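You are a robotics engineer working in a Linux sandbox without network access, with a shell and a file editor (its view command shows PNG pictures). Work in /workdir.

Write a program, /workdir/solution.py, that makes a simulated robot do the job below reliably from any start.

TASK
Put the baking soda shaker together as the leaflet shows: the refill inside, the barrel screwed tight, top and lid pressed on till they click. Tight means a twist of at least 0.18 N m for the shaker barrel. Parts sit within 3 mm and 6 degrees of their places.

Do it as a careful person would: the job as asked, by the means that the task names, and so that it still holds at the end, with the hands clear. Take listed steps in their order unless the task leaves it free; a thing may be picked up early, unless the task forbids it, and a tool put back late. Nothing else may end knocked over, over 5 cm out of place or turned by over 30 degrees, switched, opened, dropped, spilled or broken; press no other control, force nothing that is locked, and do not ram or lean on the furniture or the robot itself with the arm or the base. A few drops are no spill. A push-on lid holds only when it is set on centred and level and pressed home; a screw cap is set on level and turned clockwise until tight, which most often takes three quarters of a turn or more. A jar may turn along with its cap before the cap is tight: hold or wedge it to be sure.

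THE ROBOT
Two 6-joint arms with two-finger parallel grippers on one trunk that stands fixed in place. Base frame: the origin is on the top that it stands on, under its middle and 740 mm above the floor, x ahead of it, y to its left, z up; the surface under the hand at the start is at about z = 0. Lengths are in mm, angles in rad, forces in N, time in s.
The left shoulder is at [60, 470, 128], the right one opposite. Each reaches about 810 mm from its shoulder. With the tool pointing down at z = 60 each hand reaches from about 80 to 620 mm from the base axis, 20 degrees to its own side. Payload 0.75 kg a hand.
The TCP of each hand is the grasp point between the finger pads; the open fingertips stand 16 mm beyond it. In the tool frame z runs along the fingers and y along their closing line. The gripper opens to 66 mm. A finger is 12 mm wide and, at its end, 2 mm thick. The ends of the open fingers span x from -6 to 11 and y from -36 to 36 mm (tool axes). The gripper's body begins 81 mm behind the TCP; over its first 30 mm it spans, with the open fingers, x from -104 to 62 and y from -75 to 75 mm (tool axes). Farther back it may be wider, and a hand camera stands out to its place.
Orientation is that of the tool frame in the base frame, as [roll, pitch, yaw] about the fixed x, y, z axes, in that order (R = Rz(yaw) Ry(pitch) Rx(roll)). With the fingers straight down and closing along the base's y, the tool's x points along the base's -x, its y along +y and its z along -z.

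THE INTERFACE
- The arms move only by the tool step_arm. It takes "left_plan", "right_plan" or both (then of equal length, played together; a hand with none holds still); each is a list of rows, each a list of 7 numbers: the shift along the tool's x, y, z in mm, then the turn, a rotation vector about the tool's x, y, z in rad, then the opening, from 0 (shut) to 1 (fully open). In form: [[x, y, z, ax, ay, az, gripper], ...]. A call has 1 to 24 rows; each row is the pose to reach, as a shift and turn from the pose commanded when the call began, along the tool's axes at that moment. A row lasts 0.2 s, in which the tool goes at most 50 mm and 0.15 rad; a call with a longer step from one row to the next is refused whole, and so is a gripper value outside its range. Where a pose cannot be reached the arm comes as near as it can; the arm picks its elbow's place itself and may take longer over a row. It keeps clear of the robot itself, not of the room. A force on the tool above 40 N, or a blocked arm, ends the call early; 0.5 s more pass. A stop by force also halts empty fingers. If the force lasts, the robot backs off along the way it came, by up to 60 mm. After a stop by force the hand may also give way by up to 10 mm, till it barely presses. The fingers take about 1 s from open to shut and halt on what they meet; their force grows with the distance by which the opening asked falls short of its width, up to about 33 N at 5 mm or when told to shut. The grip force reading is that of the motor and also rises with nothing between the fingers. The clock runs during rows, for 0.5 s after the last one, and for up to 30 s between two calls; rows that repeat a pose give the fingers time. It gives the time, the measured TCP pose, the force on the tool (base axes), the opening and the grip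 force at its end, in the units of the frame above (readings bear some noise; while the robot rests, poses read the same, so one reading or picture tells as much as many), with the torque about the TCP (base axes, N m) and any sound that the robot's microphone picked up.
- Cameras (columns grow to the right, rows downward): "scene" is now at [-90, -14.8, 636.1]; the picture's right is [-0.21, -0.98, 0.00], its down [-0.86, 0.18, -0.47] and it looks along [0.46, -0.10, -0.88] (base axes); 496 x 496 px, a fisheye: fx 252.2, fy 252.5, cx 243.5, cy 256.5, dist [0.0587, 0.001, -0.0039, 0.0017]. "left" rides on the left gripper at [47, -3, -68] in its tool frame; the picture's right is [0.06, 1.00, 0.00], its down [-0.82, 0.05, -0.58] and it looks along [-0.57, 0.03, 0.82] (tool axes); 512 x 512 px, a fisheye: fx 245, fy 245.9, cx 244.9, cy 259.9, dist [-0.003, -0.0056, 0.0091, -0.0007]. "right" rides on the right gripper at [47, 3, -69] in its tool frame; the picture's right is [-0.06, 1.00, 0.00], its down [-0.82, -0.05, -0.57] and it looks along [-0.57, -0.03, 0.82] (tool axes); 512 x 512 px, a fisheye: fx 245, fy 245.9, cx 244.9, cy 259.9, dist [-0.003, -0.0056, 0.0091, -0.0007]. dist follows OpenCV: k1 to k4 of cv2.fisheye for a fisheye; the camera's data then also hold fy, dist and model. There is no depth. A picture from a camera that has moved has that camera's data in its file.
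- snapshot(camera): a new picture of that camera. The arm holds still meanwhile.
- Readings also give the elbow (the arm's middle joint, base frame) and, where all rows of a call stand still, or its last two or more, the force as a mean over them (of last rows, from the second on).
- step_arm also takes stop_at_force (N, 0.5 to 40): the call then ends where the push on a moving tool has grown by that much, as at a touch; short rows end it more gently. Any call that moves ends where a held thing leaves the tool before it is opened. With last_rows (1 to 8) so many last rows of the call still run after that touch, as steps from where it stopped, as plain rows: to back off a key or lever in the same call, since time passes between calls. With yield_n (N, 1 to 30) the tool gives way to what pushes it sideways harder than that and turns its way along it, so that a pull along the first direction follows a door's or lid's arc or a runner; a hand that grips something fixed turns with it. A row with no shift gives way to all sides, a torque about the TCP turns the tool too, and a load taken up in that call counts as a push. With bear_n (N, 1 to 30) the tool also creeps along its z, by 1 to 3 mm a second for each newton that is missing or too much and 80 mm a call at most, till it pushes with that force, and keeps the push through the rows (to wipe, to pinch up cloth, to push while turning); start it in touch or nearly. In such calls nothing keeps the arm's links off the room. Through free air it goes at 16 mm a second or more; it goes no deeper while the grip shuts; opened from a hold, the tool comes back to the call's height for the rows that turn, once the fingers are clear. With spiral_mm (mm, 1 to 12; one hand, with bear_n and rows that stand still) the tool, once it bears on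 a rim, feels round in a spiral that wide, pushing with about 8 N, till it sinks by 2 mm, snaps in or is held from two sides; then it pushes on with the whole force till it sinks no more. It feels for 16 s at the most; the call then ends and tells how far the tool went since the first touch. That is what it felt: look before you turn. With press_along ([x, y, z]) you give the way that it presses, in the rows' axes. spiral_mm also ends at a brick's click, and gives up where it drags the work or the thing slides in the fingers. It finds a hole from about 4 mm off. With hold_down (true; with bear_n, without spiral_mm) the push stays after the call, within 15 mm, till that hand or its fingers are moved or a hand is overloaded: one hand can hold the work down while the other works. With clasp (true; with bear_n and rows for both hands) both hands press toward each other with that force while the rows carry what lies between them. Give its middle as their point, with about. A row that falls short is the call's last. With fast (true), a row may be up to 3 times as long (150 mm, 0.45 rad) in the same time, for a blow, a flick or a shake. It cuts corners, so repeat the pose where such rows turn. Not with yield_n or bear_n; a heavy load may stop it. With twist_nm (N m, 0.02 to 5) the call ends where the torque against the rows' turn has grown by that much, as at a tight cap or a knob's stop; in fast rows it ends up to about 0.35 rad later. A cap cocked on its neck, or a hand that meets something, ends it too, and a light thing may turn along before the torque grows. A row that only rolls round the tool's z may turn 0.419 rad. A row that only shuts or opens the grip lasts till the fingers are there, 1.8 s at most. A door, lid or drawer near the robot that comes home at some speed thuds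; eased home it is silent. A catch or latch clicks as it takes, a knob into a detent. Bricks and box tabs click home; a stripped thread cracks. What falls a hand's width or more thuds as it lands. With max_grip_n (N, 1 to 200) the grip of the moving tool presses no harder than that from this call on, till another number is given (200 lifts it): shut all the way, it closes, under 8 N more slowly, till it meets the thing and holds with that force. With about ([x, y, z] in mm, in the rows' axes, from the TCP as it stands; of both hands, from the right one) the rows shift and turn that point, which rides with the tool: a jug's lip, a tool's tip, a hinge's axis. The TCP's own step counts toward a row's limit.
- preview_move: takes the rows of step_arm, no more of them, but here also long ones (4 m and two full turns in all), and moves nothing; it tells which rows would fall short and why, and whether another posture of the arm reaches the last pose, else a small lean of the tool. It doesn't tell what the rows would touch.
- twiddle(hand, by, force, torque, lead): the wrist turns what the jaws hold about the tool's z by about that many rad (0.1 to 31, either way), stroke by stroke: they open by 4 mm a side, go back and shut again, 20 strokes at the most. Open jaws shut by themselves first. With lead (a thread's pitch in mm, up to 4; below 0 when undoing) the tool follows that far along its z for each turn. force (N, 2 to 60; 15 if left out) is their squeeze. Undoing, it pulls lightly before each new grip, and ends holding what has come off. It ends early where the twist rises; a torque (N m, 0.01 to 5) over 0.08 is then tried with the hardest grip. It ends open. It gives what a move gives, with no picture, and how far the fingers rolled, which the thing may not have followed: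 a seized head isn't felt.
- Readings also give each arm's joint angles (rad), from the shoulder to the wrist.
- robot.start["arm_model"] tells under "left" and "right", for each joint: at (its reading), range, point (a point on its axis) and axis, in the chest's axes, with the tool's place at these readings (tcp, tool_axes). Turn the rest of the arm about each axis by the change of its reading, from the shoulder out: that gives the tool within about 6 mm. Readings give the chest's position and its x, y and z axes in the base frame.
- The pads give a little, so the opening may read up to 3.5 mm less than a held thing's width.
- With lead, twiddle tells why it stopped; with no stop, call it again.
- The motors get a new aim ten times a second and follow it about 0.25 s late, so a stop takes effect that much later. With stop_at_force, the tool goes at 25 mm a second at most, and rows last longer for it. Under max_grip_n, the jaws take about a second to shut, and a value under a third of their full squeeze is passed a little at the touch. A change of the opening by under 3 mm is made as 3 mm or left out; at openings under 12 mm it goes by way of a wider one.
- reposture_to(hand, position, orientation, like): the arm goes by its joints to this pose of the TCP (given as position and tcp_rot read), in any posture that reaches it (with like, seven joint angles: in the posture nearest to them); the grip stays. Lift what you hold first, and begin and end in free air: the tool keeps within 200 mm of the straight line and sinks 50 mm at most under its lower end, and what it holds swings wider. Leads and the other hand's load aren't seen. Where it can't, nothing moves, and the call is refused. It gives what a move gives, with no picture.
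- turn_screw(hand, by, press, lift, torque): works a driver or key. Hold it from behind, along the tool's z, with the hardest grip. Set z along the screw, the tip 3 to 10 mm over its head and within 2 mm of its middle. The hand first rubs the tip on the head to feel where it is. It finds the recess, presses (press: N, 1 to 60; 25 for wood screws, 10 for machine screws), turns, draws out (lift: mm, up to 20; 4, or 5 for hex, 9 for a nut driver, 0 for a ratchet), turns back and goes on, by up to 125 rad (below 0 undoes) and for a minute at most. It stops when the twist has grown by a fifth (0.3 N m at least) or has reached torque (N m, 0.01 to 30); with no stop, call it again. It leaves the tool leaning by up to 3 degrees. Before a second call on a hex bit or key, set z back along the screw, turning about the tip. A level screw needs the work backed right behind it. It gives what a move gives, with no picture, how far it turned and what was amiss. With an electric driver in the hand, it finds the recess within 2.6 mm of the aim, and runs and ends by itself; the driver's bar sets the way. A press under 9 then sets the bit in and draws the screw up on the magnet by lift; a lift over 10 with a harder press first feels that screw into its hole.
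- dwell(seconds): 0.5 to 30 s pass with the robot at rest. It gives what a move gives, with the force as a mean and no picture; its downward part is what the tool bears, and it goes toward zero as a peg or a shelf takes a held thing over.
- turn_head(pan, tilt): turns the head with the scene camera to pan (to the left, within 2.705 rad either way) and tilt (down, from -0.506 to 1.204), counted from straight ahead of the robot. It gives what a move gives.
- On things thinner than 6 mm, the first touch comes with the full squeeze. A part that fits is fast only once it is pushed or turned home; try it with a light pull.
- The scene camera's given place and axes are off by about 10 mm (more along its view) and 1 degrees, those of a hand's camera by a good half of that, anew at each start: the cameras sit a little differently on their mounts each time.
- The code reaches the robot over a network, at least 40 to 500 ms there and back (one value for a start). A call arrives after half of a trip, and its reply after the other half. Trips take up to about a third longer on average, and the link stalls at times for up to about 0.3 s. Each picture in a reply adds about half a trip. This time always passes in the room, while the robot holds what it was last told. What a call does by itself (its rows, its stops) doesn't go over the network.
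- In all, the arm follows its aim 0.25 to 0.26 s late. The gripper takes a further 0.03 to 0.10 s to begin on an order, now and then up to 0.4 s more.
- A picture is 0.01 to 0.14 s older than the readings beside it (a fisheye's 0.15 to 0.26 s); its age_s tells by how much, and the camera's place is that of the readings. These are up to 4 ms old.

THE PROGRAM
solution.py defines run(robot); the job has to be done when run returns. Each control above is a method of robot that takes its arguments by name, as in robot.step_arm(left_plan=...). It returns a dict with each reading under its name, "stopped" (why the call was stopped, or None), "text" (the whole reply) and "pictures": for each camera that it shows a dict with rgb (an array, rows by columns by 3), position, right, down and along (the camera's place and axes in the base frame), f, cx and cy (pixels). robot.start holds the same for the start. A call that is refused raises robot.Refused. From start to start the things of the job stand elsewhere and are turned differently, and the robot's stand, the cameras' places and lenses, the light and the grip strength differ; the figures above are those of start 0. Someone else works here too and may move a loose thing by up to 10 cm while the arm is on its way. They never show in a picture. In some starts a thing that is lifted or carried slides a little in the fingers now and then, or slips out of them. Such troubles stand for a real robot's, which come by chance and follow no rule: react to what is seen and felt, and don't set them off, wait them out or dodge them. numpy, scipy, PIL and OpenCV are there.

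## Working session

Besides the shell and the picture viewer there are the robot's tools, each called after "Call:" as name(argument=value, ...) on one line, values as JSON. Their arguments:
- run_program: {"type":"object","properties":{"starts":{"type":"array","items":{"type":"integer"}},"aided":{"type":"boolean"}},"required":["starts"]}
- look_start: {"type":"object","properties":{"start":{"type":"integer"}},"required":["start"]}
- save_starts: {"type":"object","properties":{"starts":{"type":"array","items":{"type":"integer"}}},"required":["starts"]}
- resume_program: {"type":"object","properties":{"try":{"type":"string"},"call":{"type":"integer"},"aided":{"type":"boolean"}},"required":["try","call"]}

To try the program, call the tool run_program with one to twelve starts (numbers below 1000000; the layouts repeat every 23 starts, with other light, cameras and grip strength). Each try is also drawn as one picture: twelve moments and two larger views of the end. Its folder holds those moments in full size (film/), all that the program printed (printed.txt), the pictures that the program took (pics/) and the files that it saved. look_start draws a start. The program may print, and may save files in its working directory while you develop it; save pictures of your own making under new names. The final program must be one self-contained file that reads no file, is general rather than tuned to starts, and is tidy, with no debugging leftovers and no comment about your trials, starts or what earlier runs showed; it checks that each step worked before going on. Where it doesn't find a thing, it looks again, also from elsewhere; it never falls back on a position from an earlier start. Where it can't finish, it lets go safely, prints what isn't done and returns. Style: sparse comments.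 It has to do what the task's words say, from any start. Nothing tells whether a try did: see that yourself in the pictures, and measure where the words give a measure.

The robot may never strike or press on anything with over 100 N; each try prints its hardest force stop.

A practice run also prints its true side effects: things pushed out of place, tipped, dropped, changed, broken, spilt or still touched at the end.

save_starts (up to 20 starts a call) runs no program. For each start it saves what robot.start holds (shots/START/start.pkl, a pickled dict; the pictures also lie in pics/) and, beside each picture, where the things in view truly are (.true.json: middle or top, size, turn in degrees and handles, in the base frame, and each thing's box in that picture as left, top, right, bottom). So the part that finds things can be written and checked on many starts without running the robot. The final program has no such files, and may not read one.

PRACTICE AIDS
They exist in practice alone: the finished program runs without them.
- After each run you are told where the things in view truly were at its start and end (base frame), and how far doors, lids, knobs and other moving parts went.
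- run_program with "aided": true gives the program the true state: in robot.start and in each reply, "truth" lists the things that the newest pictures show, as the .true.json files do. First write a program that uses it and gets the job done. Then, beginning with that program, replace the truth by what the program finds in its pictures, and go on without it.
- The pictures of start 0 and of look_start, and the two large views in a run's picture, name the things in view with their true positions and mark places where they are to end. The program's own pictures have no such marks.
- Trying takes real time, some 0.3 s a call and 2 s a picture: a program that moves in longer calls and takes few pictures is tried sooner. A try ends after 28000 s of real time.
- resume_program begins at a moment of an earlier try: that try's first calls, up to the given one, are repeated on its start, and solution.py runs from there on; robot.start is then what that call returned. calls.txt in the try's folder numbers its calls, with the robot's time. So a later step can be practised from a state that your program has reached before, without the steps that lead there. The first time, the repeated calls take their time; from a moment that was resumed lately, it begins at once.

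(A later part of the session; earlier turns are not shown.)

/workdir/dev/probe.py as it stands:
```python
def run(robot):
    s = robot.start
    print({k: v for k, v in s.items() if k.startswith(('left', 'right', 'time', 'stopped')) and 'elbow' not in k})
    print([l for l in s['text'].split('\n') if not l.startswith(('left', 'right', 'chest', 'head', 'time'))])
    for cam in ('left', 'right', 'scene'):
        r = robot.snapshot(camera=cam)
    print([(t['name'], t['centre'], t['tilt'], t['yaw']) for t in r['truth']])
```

Call:
run_program(starts=[139,140,141,142,143,144,145,146,147,148,149,150])

```text
start 139: the program ran to its end; ended at 646 s after 448 calls; force stops 0; side effects: none; picture: runs/064_start139/film.png
truly, at the start (base frame, mm): shaker cup middle [321.0, -17.0, 38.0], turned 39.0 degrees; baking soda refill middle [215.0, -13.0, 50.0], turned 127.0 degrees; shaker seal middle [332.0, 158.0, 13.0], turned -112.0 degrees; grip band middle [267.0, -166.0, 23.0], turned 76.0 degrees; lump sieve middle [322.0, -361.0, 17.0], turned 162.0 degrees; shaker barrel middle [147.0, 170.0, 35.0], turned -142.0 degrees; sprinkler top middle [19.0, -189.0, 16.0], turned -14.0 degrees; shaker lid middle [107.0, -14.0, 6.0], turned -90.0 degrees; shaker board middle [370.0, -70.0, 5.0], turned -90.0 degrees; shaker leaflet middle [677.0, -70.0, 133.0], turned -90.0 degrees
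truly, at the end (base frame, mm): shaker cup middle [238.0, 2.0, 38.0], turned 33.0 degrees; shaker seal middle [239.0, 3.0, 53.0], turned -48.0 degrees; grip band middle [238.0, 3.0, 84.0], turned -13.0 degrees; shaker barrel middle [238.0, 2.0, 86.0], turned -129.0 degrees; sprinkler top middle [238.0, 2.0, 119.0], turned -146.0 degrees; shaker lid middle [238.0, 2.0, 133.0], turned 51.0 degrees

start 140: the program ran to its end; ended at 564 s after 407 calls; force stops 0; side effects: none; picture: runs/064_start140/film.png
truly, at the start (base frame, mm): shaker cup middle [146.0, 59.0, 35.0], turned -55.0 degrees; baking soda refill middle [210.0, 314.0, 50.0], turned -78.0 degrees; shaker seal middle [197.0, 150.0, 13.0], turned 106.0 degrees; grip band middle [268.0, 39.0, 23.0], turned -75.0 degrees; lump sieve middle [160.0, -163.0, 15.0], turned -95.0 degrees; shaker barrel middle [302.0, 147.0, 38.0], turned 10.0 degrees; sprinkler top middle [248.0, -339.0, 25.0], turned 61.0 degrees; shaker lid middle [306.0, -118.0, 15.0], turned 23.0 degrees; shaker board middle [370.0, 30.0, 5.0], turned -90.0 degrees; shaker leaflet middle [678.0, -4.0, 133.0], turned -90.0 degrees
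truly, at the end (base frame, mm): shaker cup middle [209.0, -2.0, 38.0], turned -136.0 degrees; baking soda refill middle [210.0, -2.0, 55.0], turned -7.0 degrees; shaker seal middle [210.0, -2.0, 53.0], turned -149.0 degrees; grip band middle [209.0, -3.0, 84.0], turned 16.0 degrees; lump sieve middle [209.0, -2.0, 115.0], turned -130.0 degrees; shaker barrel middle [209.0, -2.0, 86.0], turned 84.0 degrees; sprinkler top middle [209.0, -2.0, 119.0], turned -3.0 degrees; shaker lid middle [209.0, -2.0, 133.0], turned -65.0 degrees

start 141: the program ran to its end; ended at 586 s after 390 calls; force stops 0; side effects: none; picture: runs/064_start141/film.png
truly, at the start (base frame, mm): shaker cup middle [167.0, 25.0, 38.0], turned 63.0 degrees; baking soda refill middle [201.0, 297.0, 50.0], turned -173.0 degrees; shaker seal middle [289.0, 154.0, 13.0], turned -13.0 degrees; grip band middle [312.0, -413.0, 22.0], turned -92.0 degrees; lump sieve middle [299.0, -84.0, 17.0], turned -2.0 degrees; shaker barrel middle [192.0, 148.0, 38.0], turned -34.0 degrees; sprinkler top middle [203.0, -320.0, 25.0], turned -117.0 degrees; shaker lid middle [269.0, -229.0, 15.0], turned -14.0 degrees; shaker board middle [354.0, -6.0, 5.0], turned -89.0 degrees; shaker leaflet middle [680.0, -82.0, 133.0], turned -90.0 degrees
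truly, at the end (base frame, mm): shaker cup middle [202.0, 9.0, 38.0], turned 45.0 degrees; baking soda refill middle [203.0, 9.0, 55.0], turned -136.0 degrees; shaker seal middle [203.0, 10.0, 53.0], turned 40.0 degrees; grip band middle [202.0, 9.0, 84.0], turned -32.0 degrees; lump sieve middle [202.0, 9.0, 115.0], turned -89.0 degrees; shaker barrel middle [202.0, 9.0, 86.0], turned 40.0 degrees; sprinkler top middle [202.0, 9.0, 119.0], turned 167.0 degrees; shaker lid middle [202.0, 9.0, 133.0], turned -93.0 degrees

start 142: the program ran to its end; ended at 523 s after 388 calls; force stops 0; side effects: none; picture: runs/064_start142/film.png
truly, at the start (base frame, mm): shaker cup middle [303.0, 27.0, 38.0], turned 103.0 degrees; baking soda refill middle [169.0, 335.0, 50.0], turned -80.0 degrees; shaker seal middle [310.0, 398.0, 13.0], turned -132.0 degrees; grip band middle [286.0, -215.0, 23.0], turned -22.0 degrees; lump sieve middle [185.0, -293.0, 17.0], turned -16.0 degrees; shaker barrel middle [66.0, 146.0, 29.0], turned 170.0 degrees; sprinkler top middle [309.0, -126.0, 25.0], turned -76.0 degrees; shaker lid middle [158.0, -206.0, 15.0], turned 34.0 degrees; shaker board middle [362.0, 37.0, 5.0], turned -91.0 degrees; shaker leaflet middle [680.0, 29.0, 133.0], turned -91.0 degrees
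truly, at the end (base frame, mm): shaker cup middle [207.0, 9.0, 38.0], turned 85.0 degrees; baking soda refill middle [207.0, 9.0, 55.0], turned -25.0 degrees; shaker seal middle [207.0, 10.0, 53.0], turned -89.0 degrees; grip band middle [206.0, 9.0, 84.0], turned -99.0 degrees; lump sieve middle [206.0, 9.0, 115.0], turned -99.0 degrees; shaker barrel middle [207.0, 9.0, 86.0], turned -113.0 degrees; sprinkler top middle [207.0, 9.0, 119.0], turned -161.0 degrees; shaker lid middle [207.0, 9.0, 133.0], turned 4.0 degrees

start 143: the program ran to its end; ended at 732 s after 448 calls; force stops 0; side effects: none; picture: runs/064_start143/film.png
truly, at the start (base frame, mm): shaker cup middle [305.0, 149.0, 38.0], turned -113.0 degrees; baking soda refill middle [102.0, 130.0, 21.0], turned -93.0 degrees; shaker seal middle [248.0, 264.0, 13.0], turned 31.0 degrees; grip band middle [207.0, 44.0, 23.0], turned -158.0 degrees; lump sieve middle [145.0, -95.0, 12.0], turned -132.0 degrees; shaker barrel middle [331.0, 491.0, 38.0], turned 69.0 degrees; sprinkler top middle [303.0, -279.0, 23.0], turned -60.0 degrees; shaker lid middle [193.0, -180.0, 15.0], turned -147.0 degrees; shaker board middle [370.0, 130.0, 5.0], turned -90.0 degrees; shaker leaflet middle [683.0, 159.0, 133.0], turned -90.0 degrees
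truly, at the end (base frame, mm): shaker cup middle [249.0, 7.0, 38.0], turned -148.0 degrees; baking soda refill middle [250.0, 8.0, 55.0], turned -32.0 degrees; shaker seal middle [249.0, 7.0, 53.0], turned 90.0 degrees; grip band middle [249.0, 7.0, 84.0], turned -57.0 degrees; lump sieve middle [249.0, 7.0, 115.0], turned -166.0 degrees; shaker barrel middle [249.0, 7.0, 86.0], turned 72.0 degrees; sprinkler top middle [249.0, 7.0, 119.0], turned -180.0 degrees; shaker lid middle [249.0, 7.0, 133.0], turned 109.0 degrees; shaker board middle [370.0, 130.0, 5.0], turned -90.0 degrees

start 144: the program ran to its end; ended at 628 s after 430 calls; force stops 0; side effects: none; picture: runs/064_start144/film.png
truly, at the start (base frame, mm): shaker cup middle [317.0, 341.0, 38.0], turned 94.0 degrees; baking soda refill middle [270.0, 241.0, 50.0], turned -147.0 degrees; shaker seal middle [191.0, 348.0, 13.0], turned -105.0 degrees; grip band middle [217.0, 12.0, 23.0], turned 4.0 degrees; lump sieve middle [293.0, -354.0, 17.0], turned 160.0 degrees; shaker barrel middle [152.0, 254.0, 36.0], turned -176.0 degrees; sprinkler top middle [206.0, -259.0, 25.0], turned -158.0 degrees; shaker lid middle [189.0, -160.0, 15.0], turned -153.0 degrees; shaker board middle [367.0, 42.0, 5.0], turned -90.0 degrees; shaker leaflet middle [677.0, 30.0, 133.0], turned -90.0 degrees
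truly, at the end (base frame, mm): shaker cup middle [205.0, 14.0, 38.0], turned 14.0 degrees; baking soda refill middle [205.0, 15.0, 55.0], turned -103.0 degrees; shaker seal middle [205.0, 15.0, 53.0], turned -63.0 degrees; grip band middle [205.0, 14.0, 84.0], turned 105.0 degrees; lump sieve middle [204.0, 14.0, 115.0], turned 37.0 degrees; shaker barrel middle [205.0, 14.0, 86.0], turned -2.0 degrees; sprinkler top middle [205.0, 14.0, 119.0], turned 118.0 degrees; shaker lid middle [205.0, 14.0, 133.0], turned 110.0 degrees

start 145: the program ran to its end; ended at 641 s after 501 calls; force stops 1, the hardest at 40 N; side effects: none; picture: runs/064_start145/film.png
truly, at the start (base frame, mm): shaker cup middle [148.0, -104.0, 35.0], turned -15.0 degrees; baking soda refill middle [290.0, -80.0, 50.0], turned -126.0 degrees; shaker seal middle [231.0, 382.0, 13.0], turned 82.0 degrees; grip band middle [47.0, -100.0, 14.0], turned -116.0 degrees; lump sieve middle [155.0, 20.0, 14.0], turned 121.0 degrees; shaker barrel middle [272.0, 289.0, 38.0], turned 148.0 degrees; sprinkler top middle [284.0, -241.0, 25.0], turned 74.0 degrees; shaker lid middle [258.0, -351.0, 15.0], turned -95.0 degrees; shaker board middle [370.0, 30.0, 5.0], turned -90.0 degrees; shaker leaflet middle [677.0, 30.0, 133.0], turned -90.0 degrees
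truly, at the end (base frame, mm): shaker cup middle [214.0, 15.0, 38.0], turned -78.0 degrees; shaker seal middle [215.0, 14.0, 53.0], turned -7.0 degrees; grip band middle [214.0, 14.0, 84.0], turned -151.0 degrees; lump sieve middle [214.0, 14.0, 115.0], turned 108.0 degrees; shaker barrel middle [214.0, 15.0, 86.0], turned 78.0 degrees; sprinkler top middle [214.0, 15.0, 119.0], turned -3.0 degrees; shaker lid middle [214.0, 14.0, 133.0], turned -156.0 degrees

start 146: the program ran to its end; ended at 637 s after 451 calls; force stops 0; side effects: none; picture: runs/064_start146/film.png
truly, at the start (base frame, mm): shaker cup middle [286.0, -11.0, 38.0], turned 106.0 degrees; baking soda refill middle [236.0, 195.0, 50.0], turned 55.0 degrees; shaker seal middle [238.0, 300.0, 13.0], turned -13.0 degrees; grip band middle [204.0, -402.0, 23.0], turned -145.0 degrees; lump sieve middle [119.0, -165.0, 8.0], turned 8.0 degrees; shaker barrel middle [139.0, 81.0, 34.0], turned 22.0 degrees; sprinkler top middle [319.0, -413.0, 25.0], turned -34.0 degrees; shaker lid middle [161.0, -51.0, 14.0], turned -123.0 degrees; shaker board middle [370.0, -70.0, 5.0], turned -90.0 degrees; shaker leaflet middle [677.0, -70.0, 133.0], turned -90.0 degrees
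truly, at the end (base frame, mm): shaker cup middle [292.0, 4.0, 38.0], turned 88.0 degrees; baking soda refill middle [293.0, 4.0, 55.0], turned 146.0 degrees; shaker seal middle [292.0, 5.0, 53.0], turned 62.0 degrees; grip band middle [291.0, 4.0, 84.0], turned 150.0 degrees; shaker barrel middle [292.0, 4.0, 86.0], turned 46.0 degrees; sprinkler top middle [292.0, 4.0, 119.0], turned -87.0 degrees; shaker lid middle [292.0, 4.0, 133.0], turned -161.0 degrees

start 147: the program ran to its end; ended at 631 s after 462 calls; force stops 0; side effects: none; picture: runs/064_start147/film.png
truly, at the start (base frame, mm): shaker cup middle [171.0, -265.0, 38.0], turned 156.0 degrees; baking soda refill middle [268.0, 97.0, 50.0], turned -27.0 degrees; shaker seal middle [224.0, 321.0, 13.0], turned -122.0 degrees; grip band middle [264.0, 9.0, 23.0], turned 30.0 degrees; lump sieve middle [49.0, -122.0, 8.0], turned -96.0 degrees; shaker barrel middle [106.0, -32.0, 29.0], turned 48.0 degrees; sprinkler top middle [314.0, -101.0, 25.0], turned 127.0 degrees; shaker lid middle [160.0, 58.0, 14.0], turned -11.0 degrees; shaker board middle [370.0, 30.0, 5.0], turned -90.0 degrees; shaker leaflet middle [677.0, 30.0, 133.0], turned -90.0 degrees
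truly, at the end (base frame, mm): shaker cup middle [208.0, -5.0, 38.0], turned -139.0 degrees; shaker seal middle [208.0, -4.0, 53.0], turned -51.0 degrees; grip band middle [208.0, -5.0, 84.0], turned -37.0 degrees; shaker barrel middle [208.0, -5.0, 86.0], turned -72.0 degrees; sprinkler top middle [208.0, -5.0, 119.0], turned 39.0 degrees; shaker lid middle [208.0, -5.0, 133.0], turned 79.0 degrees

start 148: the program ran to its end; ended at 628 s after 472 calls; force stops 0; side effects: none; picture: runs/064_start148/film.png
truly, at the start (base frame, mm): shaker cup middle [276.0, -10.0, 38.0], turned -45.0 degrees; baking soda refill middle [168.0, -16.0, 50.0], turned 135.0 degrees; shaker seal middle [312.0, 119.0, 13.0], turned -85.0 degrees; grip band middle [175.0, -325.0, 23.0], turned 161.0 degrees; lump sieve middle [248.0, -146.0, 17.0], turned -109.0 degrees; shaker barrel middle [213.0, 206.0, 38.0], turned -101.0 degrees; sprinkler top middle [155.0, -100.0, 23.0], turned 116.0 degrees; shaker lid middle [317.0, -387.0, 15.0], turned -105.0 degrees; shaker board middle [368.0, -62.0, 5.0], turned -90.0 degrees; shaker leaflet middle [683.0, -85.0, 133.0], turned -91.0 degrees
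truly, at the end (base frame, mm): shaker cup middle [274.0, 3.0, 38.0], turned 168.0 degrees; baking soda refill middle [273.0, 4.0, 55.0], turned 140.0 degrees; shaker seal middle [274.0, 3.0, 53.0], turned -145.0 degrees; grip band middle [274.0, 3.0, 84.0], turned 78.0 degrees; lump sieve middle [274.0, 3.0, 115.0], turned -160.0 degrees; shaker barrel middle [274.0, 3.0, 86.0], turned -149.0 degrees; sprinkler top middle [274.0, 3.0, 119.0], turned 84.0 degrees; shaker lid middle [274.0, 3.0, 133.0], turned -161.0 degrees

start 149: the program ran to its end; ended at 613 s after 454 calls; force stops 0; side effects: none; picture: runs/064_start149/film.png
truly, at the start (base frame, mm): shaker cup middle [120.0, 55.0, 29.0], turned -51.0 degrees; baking soda refill middle [210.0, 279.0, 50.0], turned 94.0 degrees; shaker seal middle [317.0, 63.0, 13.0], turned 27.0 degrees; grip band middle [304.0, -135.0, 23.0], turned 85.0 degrees; lump sieve middle [253.0, -381.0, 17.0], turned 77.0 degrees; shaker barrel middle [275.0, -48.0, 38.0], turned -80.0 degrees; sprinkler top middle [224.0, -277.0, 25.0], turned 133.0 degrees; shaker lid middle [118.0, -170.0, 6.0], turned 156.0 degrees; shaker board middle [370.0, -20.0, 5.0], turned -90.0 degrees
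truly, at the end (base frame, mm): shaker cup middle [204.0, 31.0, 38.0], turned -127.0 degrees; baking soda refill middle [204.0, 32.0, 55.0], turned 179.0 degrees; shaker seal middle [205.0, 31.0, 53.0], turned 117.0 degrees; grip band middle [204.0, 30.0, 84.0], turned 1.0 degrees; lump sieve middle [203.0, 31.0, 115.0], turned 23.0 degrees; shaker barrel middle [204.0, 31.0, 86.0], turned -179.0 degrees; sprinkler top middle [204.0, 31.0, 119.0], turned 50.0 degrees; shaker lid middle [204.0, 31.0, 133.0], turned 127.0 degrees

start 150: the program ran to its end; ended at 648 s after 437 calls; force stops 0; side effects: none; picture: runs/064_start150/film.png
truly, at the start (base frame, mm): shaker cup middle [314.0, 41.0, 38.0], turned 176.0 degrees; baking soda refill middle [96.0, 162.0, 21.0], turned 86.0 degrees; shaker seal middle [326.0, 458.0, 13.0], turned 78.0 degrees; grip band middle [154.0, -15.0, 21.0], turned -137.0 degrees; lump sieve middle [306.0, -46.0, 17.0], turned 32.0 degrees; shaker barrel middle [207.0, 360.0, 38.0], turned 176.0 degrees; sprinkler top middle [283.0, -257.0, 25.0], turned -124.0 degrees; shaker lid middle [169.0, -108.0, 15.0], turned -140.0 degrees; shaker board middle [370.0, 80.0, 5.0], turned -90.0 degrees; shaker leaflet middle [677.0, 80.0, 133.0], turned -90.0 degrees
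truly, at the end (base frame, mm): shaker cup middle [289.0, -1.0, 38.0], turned 155.0 degrees; baking soda refill middle [289.0, -2.0, 55.0], turned 130.0 degrees; shaker seal middle [289.0, -1.0, 53.0], turned 105.0 degrees; grip band middle [288.0, -2.0, 84.0], turned -100.0 degrees; lump sieve middle [289.0, -2.0, 115.0], turned -65.0 degrees; shaker barrel middle [289.0, -1.0, 86.0], turned -128.0 degrees; sprinkler top middle [289.0, -1.0, 119.0], turned 152.0 degrees; shaker lid middle [289.0, -1.0, 133.0], turned 3.0 degrees
```

```bash
cd /workdir; cat runs/064_*/printed.txt; for d in runs/064_*; do echo "$d scenes: $(ls $d/pics/*_scene.png | xargs -n1 basename | cut -c1-3 | tr '\n' ' ')"; done; grep -v "step_arm$\|snapshot$\|reposture_to$\|turn_head$" runs/064_start145/calls.txt | head; cat /tmp/m.py | head -30
```

```text
runs/064_start139 scenes: 000 008 025 089 
runs/064_start140 scenes: 000 008 070 
runs/064_start141 scenes: 000 008 039 103 
runs/064_start142 scenes: 000 008 039 
runs/064_start143 scenes: 000 008 069 375 
runs/064_start144 scenes: 000 008 071 
runs/064_start145 scenes: 000 008 081 
runs/064_start146 scenes: 000 008 039 085 116 
runs/064_start147 scenes: 000 008 105 
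runs/064_start148 scenes: 000 008 045 082 114 
runs/064_start149 scenes: 000 008 047 
runs/064_start150 scenes: 000 008 069 
import glob,cv2,numpy as np,os,sys
rows=[]
for d in sorted(glob.glob('/workdir/runs/05[45]_start*')):
    pics=sorted((int(os.path.basename(f).split('_')[0]),f) for f in glob.glob(d+'/pics/*.png'))
    heads=[n for n,f in pics if 'scene' in f][2:]
    if len(heads)==1: continue
    for h in heads:
        fs=[f for n,f in pics if n<h][-3:]+[f for n,f in pics if n>=h][:2]
        ims=[]
        for f in fs:
            im=cv2.resize(cv2.imread(f),(320,320),interpolation=cv2.INTER_AREA); im=(255*(im/255.)**0.8).astype(np.uint8)
            cv2.putText(im,d[-3:]+' '+os.path.basename(f)[:-4],(4,16),0,0.55,(0,255,255),2); ims.append(im)
        if h!=heads[0] or d[-3:] in('121','122','133','138'): rows.append(np.hstack(ims))
print(len(rows))
for k in range(0,len(rows),6): cv2.imwrite(f'/tmp/m{k//6}.png',np.vstack(rows[k:k+6]))
```

View /workdir/runs/064_start145/film.png

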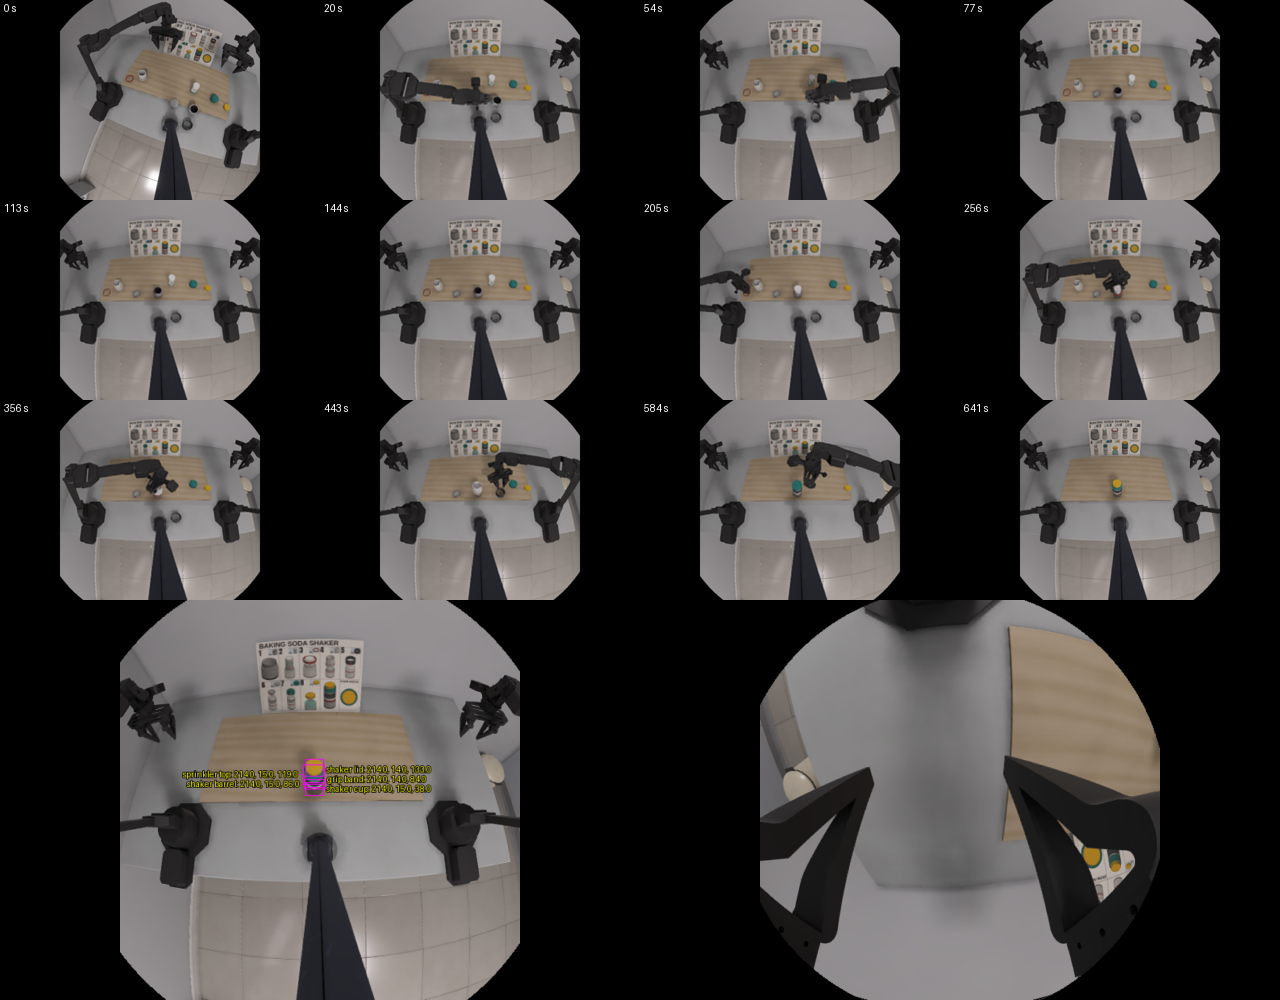

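```bash
cd /workdir && cat > dev/recov.py <<'EOF'
# rows of pictures round each extra survey of the given runs
import glob,cv2,numpy as np,os,sys
rows=[]; S=256
for d in sorted(sum((glob.glob(f'/workdir/runs/{int(r):03d}_start*') for r in sys.argv[1:]),[])):
    pics=sorted((int(os.path.basename(f).split('_')[0]),f) for f in glob.glob(d+'/pics/*.png'))
    heads=[n for n,f in pics if 'scene' in f][2:]
    if len(heads)==1: continue
    for h in heads:
        fs=[f for n,f in pics if n<h][-4:]+[f for n,f in pics if n>=h][:2]
        fs=[fs[0]]*(6-len(fs))+fs
        ims=[]
        for f in fs:
            im=cv2.resize(cv2.imread(f),(S,S),interpolation=cv2.INTER_AREA); im=(255*(im/255.)**0.8).astype(np.uint8)
            cv2.putText(im,d.split('start')[1]+' '+os.path.basename(f)[:-4],(4,16),0,0.55,(0,255,255),2); ims.append(im)
        rows.append(np.hstack(ims))
print(len(rows))
for k in range(0,len(rows),7): cv2.imwrite(f'/tmp/m{k//7}.png',np.vstack(rows[k:k+7]))
EOF
python3 dev/recov.py 64; awk '{d=$2-t; t=$2; printf "%s:%s%.1f ", $1, substr($4,1,2), d}' runs/064_start145/calls.txt | cut -c1-6000 | fold -w 200 | sed -n 9,30p
```

```text
12
2 172:sn0.0 173:st1.7 174:sn0.1 175:st1.3 176:sn0.1 177:st1.9 178:sn0.0 179:st1.2 180:sn0.1 181:st1.1 182:sn0.1 183:st1.8 184:sn0.0 185:st1.4 186:sn0.0 187:st1.2 188:sn0.1 189:st1.4 190:sn0.0 191:st1.
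5 192:sn0.0 193:st1.3 194:sn0.0 195:st1.4 196:sn0.0 197:st1.2 198:sn0.1 199:st1.6 200:sn0.0 201:st1.4 202:st1.4 203:st0.9 204:st1.0 205:st1.4 206:sn0.0 207:st1.1 208:sn0.1 209:st1.2 210:sn0.1 211:st1.
1 212:sn0.0 213:st1.5 214:st1.6 215:st1.5 216:st1.6 217:st1.6 218:st1.5 219:st1.6 220:st1.4 221:st1.4 222:st1.5 223:st1.2 224:st1.2 225:st0.8 226:sn0.0 227:st4.6 228:st0.7 229:sn0.1 230:st2.8 231:st0.
8 232:sn0.0 233:st1.8 234:sn0.1 235:st1.2 236:sn0.1 237:st1.9 238:st0.8 239:sn0.1 240:st1.1 241:sn0.1 242:st1.2 243:sn0.0 244:st1.9 245:st0.8 246:st1.3 247:sn0.1 248:st2.6 249:st4.0 250:st1.0 251:sn0.
0 252:st1.8 253:st0.8 254:sn0.1 255:st1.8 256:sn0.1 257:st1.3 258:sn0.0 259:st1.7 260:sn0.1 261:st1.2 262:sn0.0 263:st1.7 264:sn0.0 265:st1.7 266:st2.3 267:st2.4 268:st2.4 269:st1.8 270:st1.2 271:st1.
0 272:st1.3 273:st1.9 274:st5.4 275:st5.4 276:st1.3 277:st1.0 278:sn0.1 279:st1.7 280:sn0.0 281:st1.6 282:st0.7 283:st0.8 284:st1.9 285:st0.7 286:st1.2 287:st2.4 288:st2.3 289:st2.4 290:st2.4 291:st1.
4 292:st1.2 293:st0.9 294:st1.8 295:st1.9 296:st5.4 297:st5.5 298:st1.4 299:st1.0 300:sn0.0 301:st1.5 302:sn0.1 303:st1.5 304:st0.7 305:st0.9 306:st0.8 307:st1.2 308:st2.4 309:st2.3 310:st4.0 311:st3.
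6 312:st1.1 313:st1.0 314:st1.8 315:st1.8 316:st4.8 317:st1.2 318:sn0.0 319:st4.6 320:st0.8 321:re0.8 322:st5.0 323:st0.7 324:sn0.1 325:st1.5 326:sn0.1 327:st1.1 328:st0.7 329:st0.8 330:sn0.1 331:st1.
5 332:sn0.0 333:st1.7 334:st0.8 335:st1.4 336:sn0.0 337:st1.6 338:st4.1 339:st1.0 340:sn0.1 341:st1.2 342:st1.4 343:st1.5 344:st1.3 345:st3.1 346:st0.8 347:sn0.0 348:st1.6 349:sn0.0 350:st1.2 351:st0.
8 352:sn0.0 353:st1.3 354:sn0.1 355:st5.8 356:st0.8 357:st1.4 358:sn0.0 359:st3.1 360:st4.6 361:st0.9 362:sn0.1 363:st1.9 364:st0.8 365:sn0.0 366:st2.0 367:sn0.0 368:st2.2 369:st1.4 370:st1.0 371:st1.
7 372:st4.2 373:st1.0 374:sn0.1 375:st5.5 376:st0.8 377:re0.7 378:st2.8 379:st0.7 380:sn0.1 381:st1.6 382:sn0.0 383:st1.1 384:sn0.1 385:st1.3 386:st0.8 387:sn0.0 388:st1.1 389:sn0.0 390:st1.1 391:st0.
8 392:sn0.0 393:st1.1 394:sn0.0 395:st2.1 396:st0.7 397:st1.4 398:sn0.1 399:st2.5 400:st2.5 401:st1.0 402:sn0.1 403:st1.9 404:st0.7 405:sn0.1 406:st1.8 407:sn0.1 408:st1.7 409:st0.9 410:st1.0 411:st1.
6 412:st4.2 413:st1.0 414:sn0.0 415:st4.7 416:st0.7 417:re0.8 418:st2.4 419:st0.8 420:sn0.0 421:st1.6 422:sn0.1 423:st1.1 424:sn0.0 425:st2.0 426:sn0.0 427:st1.5 428:st0.8 429:st1.4 430:sn0.1 431:st2.
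6 432:st4.0 433:st1.0 434:sn0.0 435:st2.0 436:st0.8 437:sn0.1 438:st1.6 439:sn0.1 440:st2.0 441:st0.8 442:st1.8 443:st1.4 444:st1.3 445:st0.8 446:st0.8 447:st1.5 448:st1.6 449:st1.6 450:st1.5 451:st1.
4 452:st1.0 453:st1.8 454:st4.2 455:st1.0 456:sn0.0 457:st4.1 458:st0.8 459:sn0.0 460:st1.5 461:sn0.0 462:st1.1 463:st0.8 464:sn0.0 465:st1.5 466:sn0.0 467:st1.0 468:sn0.1 469:st1.8 470:st0.7 471:st1.
4 472:sn0.0 473:st2.8 474:st4.0 475:st0.9 476:sn0.1 477:st2.0 478:st0.7 479:sn0.1 480:st1.4 481:sn0.1 482:st1.9 483:sn0.0 484:st1.7 485:st0.7 486:st1.9 487:st1.1 488:st1.4 489:st0.8 490:st0.9 491:st1.
6 492:st1.6 493:st1.3 494:st0.8 495:st2.5 496:st4.1 497:st1.0 498:sn0.1 499:st4.6 500:st0.7 501:re0.8 
```

View /tmp/m0.png

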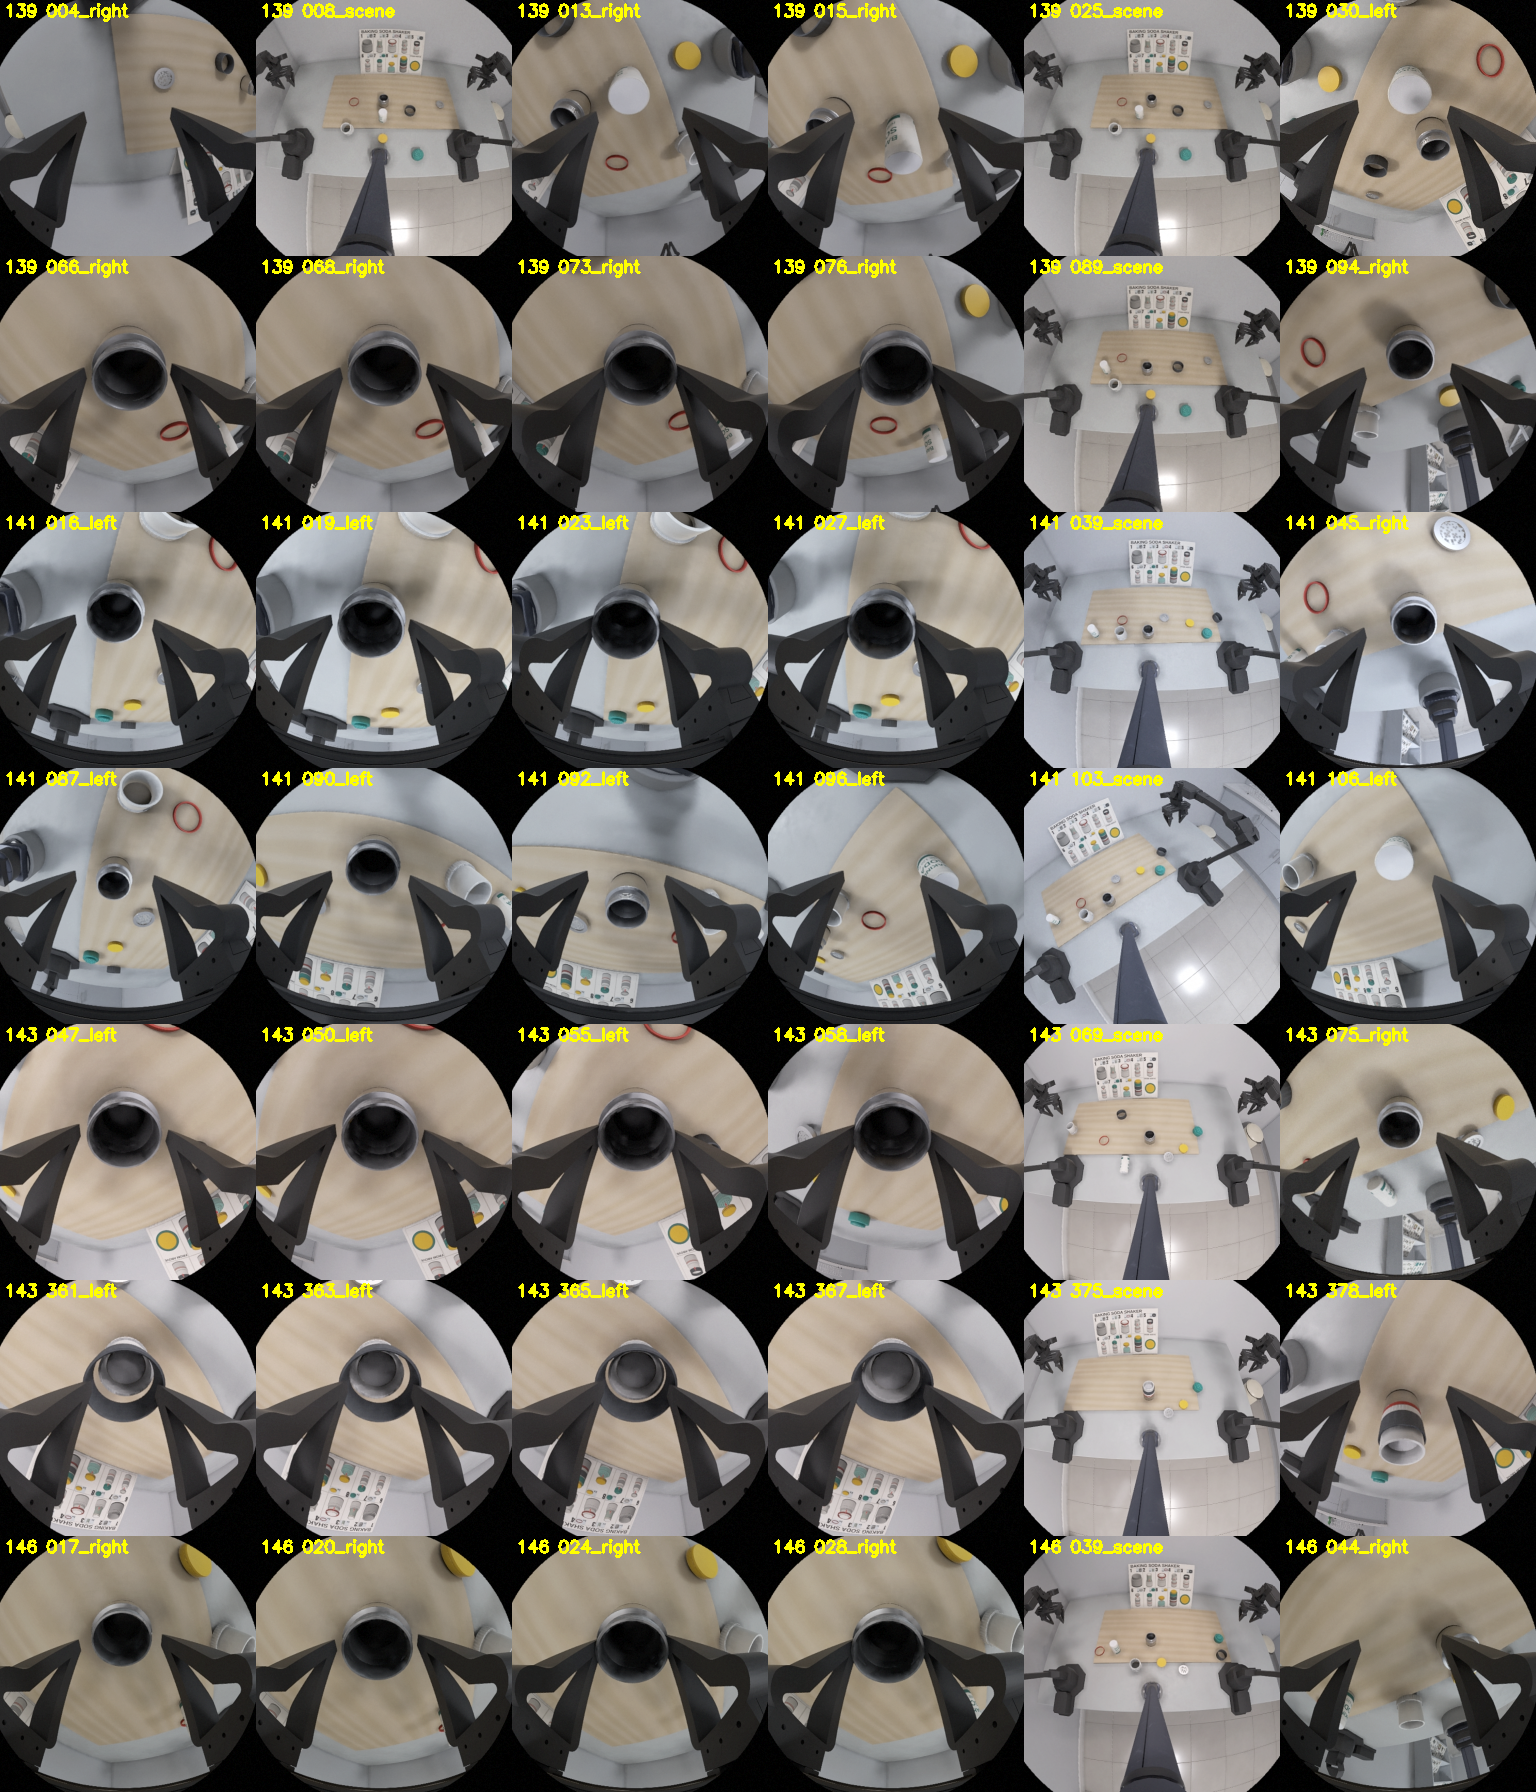

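View /tmp/m1.png

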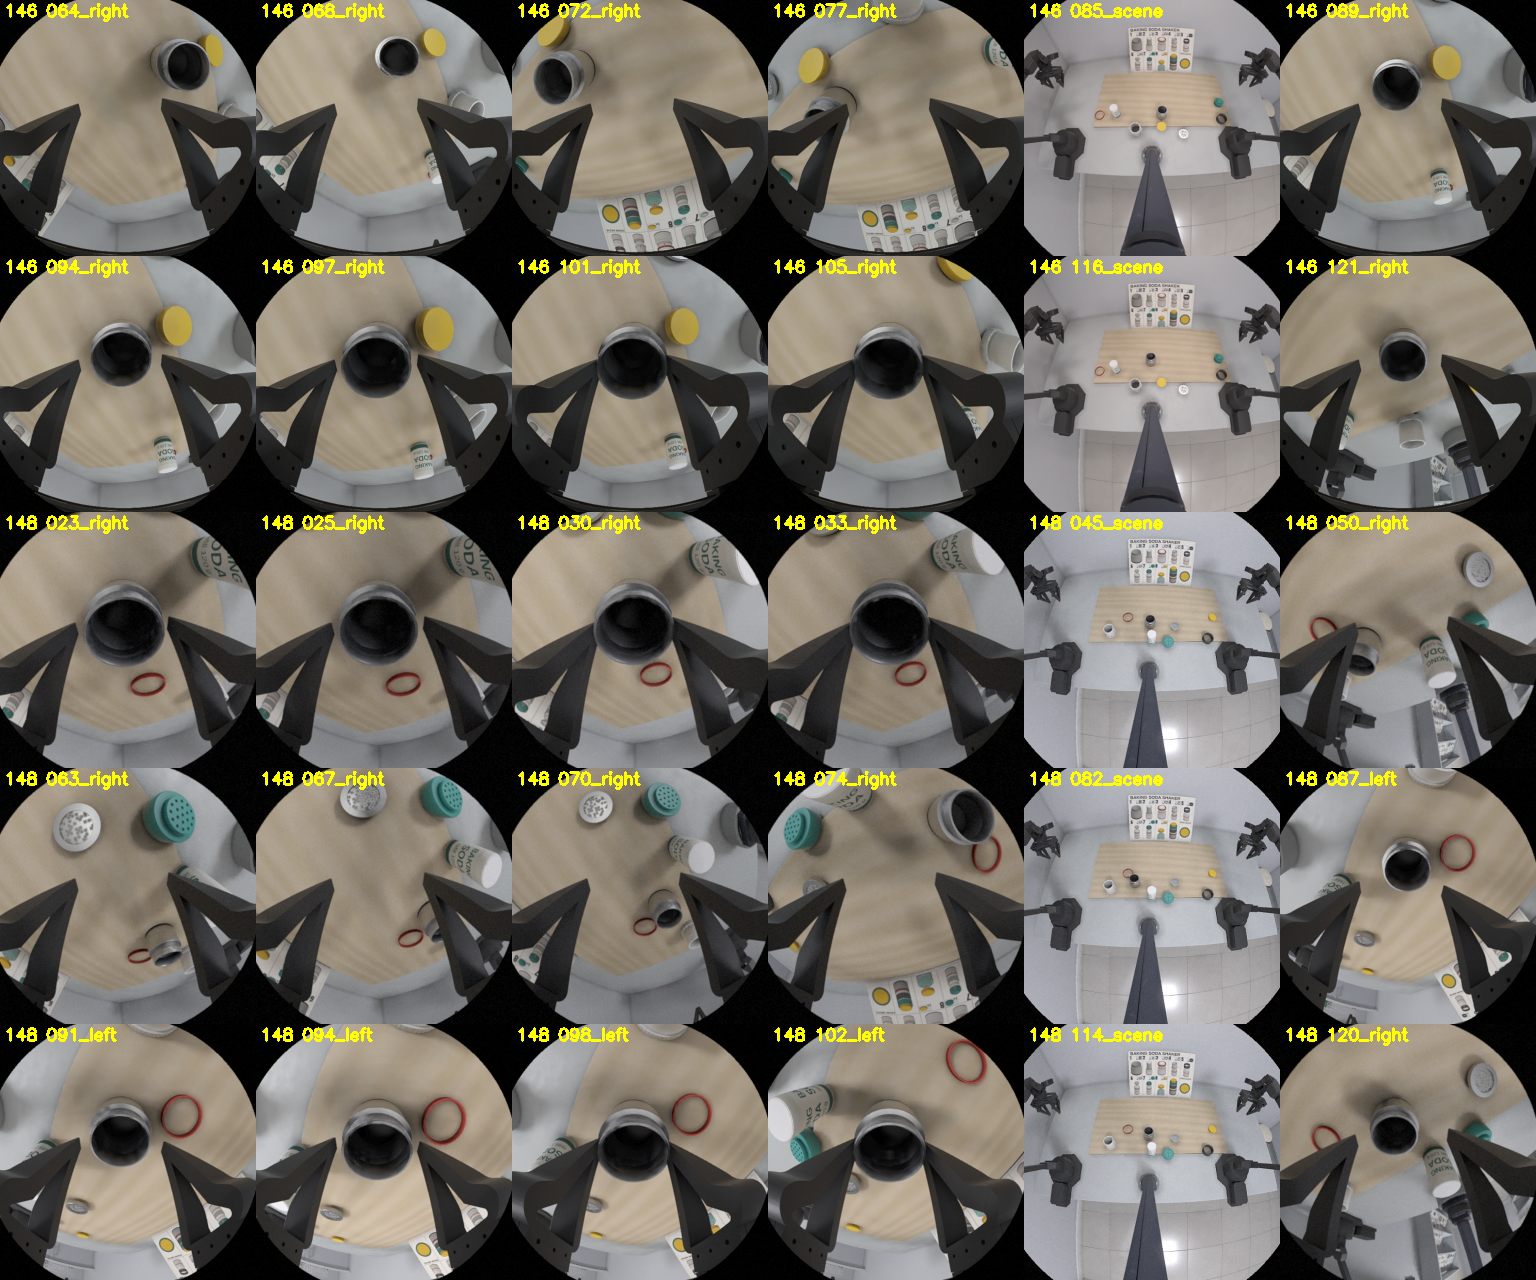

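```bash
cd /workdir; cp dev/probe.py solution.py
```

```text
(no output)
```

Call:
resume_program(try="064_start145", call=311, aided=true)

```text
start 145: the program ran to its end; ended at 398 s after 3 calls; force stops 1, the hardest at 40 N; side effects: sh barrel is still touched; picture: runs/065_start145/film.png
truly, at the start (base frame, mm): shaker cup middle [148.0, -104.0, 35.0], turned -15.0 degrees; baking soda refill middle [290.0, -80.0, 50.0], turned -126.0 degrees; shaker seal middle [231.0, 382.0, 13.0], turned 82.0 degrees; grip band middle [47.0, -100.0, 14.0], turned -116.0 degrees; lump sieve middle [155.0, 20.0, 14.0], turned 121.0 degrees; shaker barrel middle [272.0, 289.0, 38.0], turned 148.0 degrees; sprinkler top middle [284.0, -241.0, 25.0], turned 74.0 degrees; shaker lid middle [258.0, -351.0, 15.0], turned -95.0 degrees; shaker board middle [370.0, 30.0, 5.0], turned -90.0 degrees; shaker leaflet middle [677.0, 30.0, 133.0], turned -90.0 degrees
truly, at the end (base frame, mm): shaker cup middle [214.0, 15.0, 38.0], turned -78.0 degrees; baking soda refill middle [214.0, 15.0, 55.0], turned 14.0 degrees; shaker seal middle [215.0, 14.0, 53.0], turned -7.0 degrees; grip band middle [47.0, -100.0, 14.0], turned -116.0 degrees; lump sieve middle [210.0, 154.0, 17.0], turned 58.0 degrees; shaker barrel middle [214.0, 15.0, 86.0], turned 78.0 degrees; sprinkler top middle [284.0, -241.0, 25.0], turned 74.0 degrees; shaker lid middle [258.0, -351.0, 15.0], turned -95.0 degrees; shaker board middle [370.0, 30.0, 5.0], turned -90.0 degrees
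{'stopped': None, 'time_s': 397.5, 'left_position': [219.3, 19.1, 84.3], 'left_tcp_rot': [-3.093, -0.022, -0.218], 'left_ft_force': [1.0, 0.8, 11.7], 'left_ft_torque': [-0.42, 0.02, 0.33], 'left_width': 51.6, 'left_grip_force': 32.8, 'left_joint angles': [1.25, 0.496, 0.0, 1.346, -0.047, 1.332, -2.098], 'right_position': [295.3, -468.9, 229.3], 'right_tcp_rot': [3.138, -0.033, -3.135], 'right_ft_force': [-0.2, 0.3, -0.7], 'right_ft_torque': [-0.04, 0.02, -0.01], 'right_width': 65.9, 'right_grip_force': 0.0, 'right_joint angles': [0.002, -0.387, 0.0, 1.957, 0.003, 1.606, -0.005], "left joints allow a turn about the tool's z of": [0.873, -5.061]}
['stops so far: 1, the hardest at 40 N']
[('shaker cup', [214.0, 15.0, 38.0], 0, -78.0), ('baking soda refill', [214.0, 15.0, 55.0], 0, 14.0), ('shaker seal', [215.0, 14.0, 53.0], 0, -7.0), ('grip band', [47.0, -100.0, 14.0], 0, -116.0), ('lump sieve', [210.0, 154.0, 17.0], 0, 58.0), ('shaker barrel', [214.0, 15.0, 86.0], 0, 78.0), ('sprinkler top', [284.0, -241.0, 25.0], 0, 74.0), ('shaker lid', [258.0, -351.0, 15.0], 0, -95.0), ('shaker board', [370.0, 30.0, 5.0], 0, -90.0)]
```

Call:
resume_program(try="064_start145", call=310, aided=true)

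```text
start 145: the program ran to its end; ended at 394 s after 3 calls; force stops 1, the hardest at 40 N; side effects: sh barrel is still touched; picture: runs/066_start145/film.png
truly, at the start (base frame, mm): shaker cup middle [148.0, -104.0, 35.0], turned -15.0 degrees; baking soda refill middle [290.0, -80.0, 50.0], turned -126.0 degrees; shaker seal middle [231.0, 382.0, 13.0], turned 82.0 degrees; grip band middle [47.0, -100.0, 14.0], turned -116.0 degrees; lump sieve middle [155.0, 20.0, 14.0], turned 121.0 degrees; shaker barrel middle [272.0, 289.0, 38.0], turned 148.0 degrees; sprinkler top middle [284.0, -241.0, 25.0], turned 74.0 degrees; shaker lid middle [258.0, -351.0, 15.0], turned -95.0 degrees; shaker board middle [370.0, 30.0, 5.0], turned -90.0 degrees; shaker leaflet middle [677.0, 30.0, 133.0], turned -90.0 degrees
truly, at the end (base frame, mm): shaker cup middle [212.0, 16.0, 38.0], turned -9.0 degrees; baking soda refill middle [212.0, 17.0, 55.0], turned 83.0 degrees; shaker seal middle [213.0, 17.0, 53.0], turned 63.0 degrees; grip band middle [47.0, -100.0, 14.0], turned -116.0 degrees; lump sieve middle [210.0, 154.0, 17.0], turned 58.0 degrees; shaker barrel middle [212.0, 16.0, 86.0], turned 147.0 degrees; sprinkler top middle [284.0, -241.0, 25.0], turned 74.0 degrees; shaker lid middle [258.0, -351.0, 15.0], turned -95.0 degrees; shaker board middle [370.0, 30.0, 5.0], turned -90.0 degrees
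{'stopped': None, 'time_s': 393.9, 'left_position': [217.3, 20.4, 84.4], 'left_tcp_rot': [3.141, -0.059, 1.0], 'left_ft_force': [0.3, 2.5, 13.5], 'left_ft_torque': [-0.25, -0.14, 0.28], 'left_width': 51.6, 'left_grip_force': 32.8, 'left_joint angles': [1.253, 0.494, 0.0, 1.347, -0.047, 1.339, -0.878], 'right_position': [295.3, -468.9, 229.3], 'right_tcp_rot': [3.138, -0.033, -3.135], 'right_ft_force': [-0.2, 0.3, -0.7], 'right_ft_torque': [-0.04, 0.02, -0.01], 'right_width': 65.9, 'right_grip_force': 0.0, 'right_joint angles': [0.002, -0.387, 0.0, 1.957, 0.003, 1.606, -0.005], "left joints allow a turn about the tool's z of": [2.094, -3.84]}
['stops so far: 1, the hardest at 40 N']
[('shaker cup', [212.0, 16.0, 38.0], 0, -9.0), ('baking soda refill', [212.0, 17.0, 55.0], 0, 83.0), ('shaker seal', [213.0, 17.0, 53.0], 0, 63.0), ('grip band', [47.0, -100.0, 14.0], 0, -116.0), ('lump sieve', [210.0, 154.0, 17.0], 0, 58.0), ('shaker barrel', [212.0, 16.0, 86.0], 0, 148.0), ('sprinkler top', [284.0, -241.0, 25.0], 0, 74.0), ('shaker lid', [258.0, -351.0, 15.0], 0, -95.0), ('shaker board', [370.0, 30.0, 5.0], 0, -90.0)]
```

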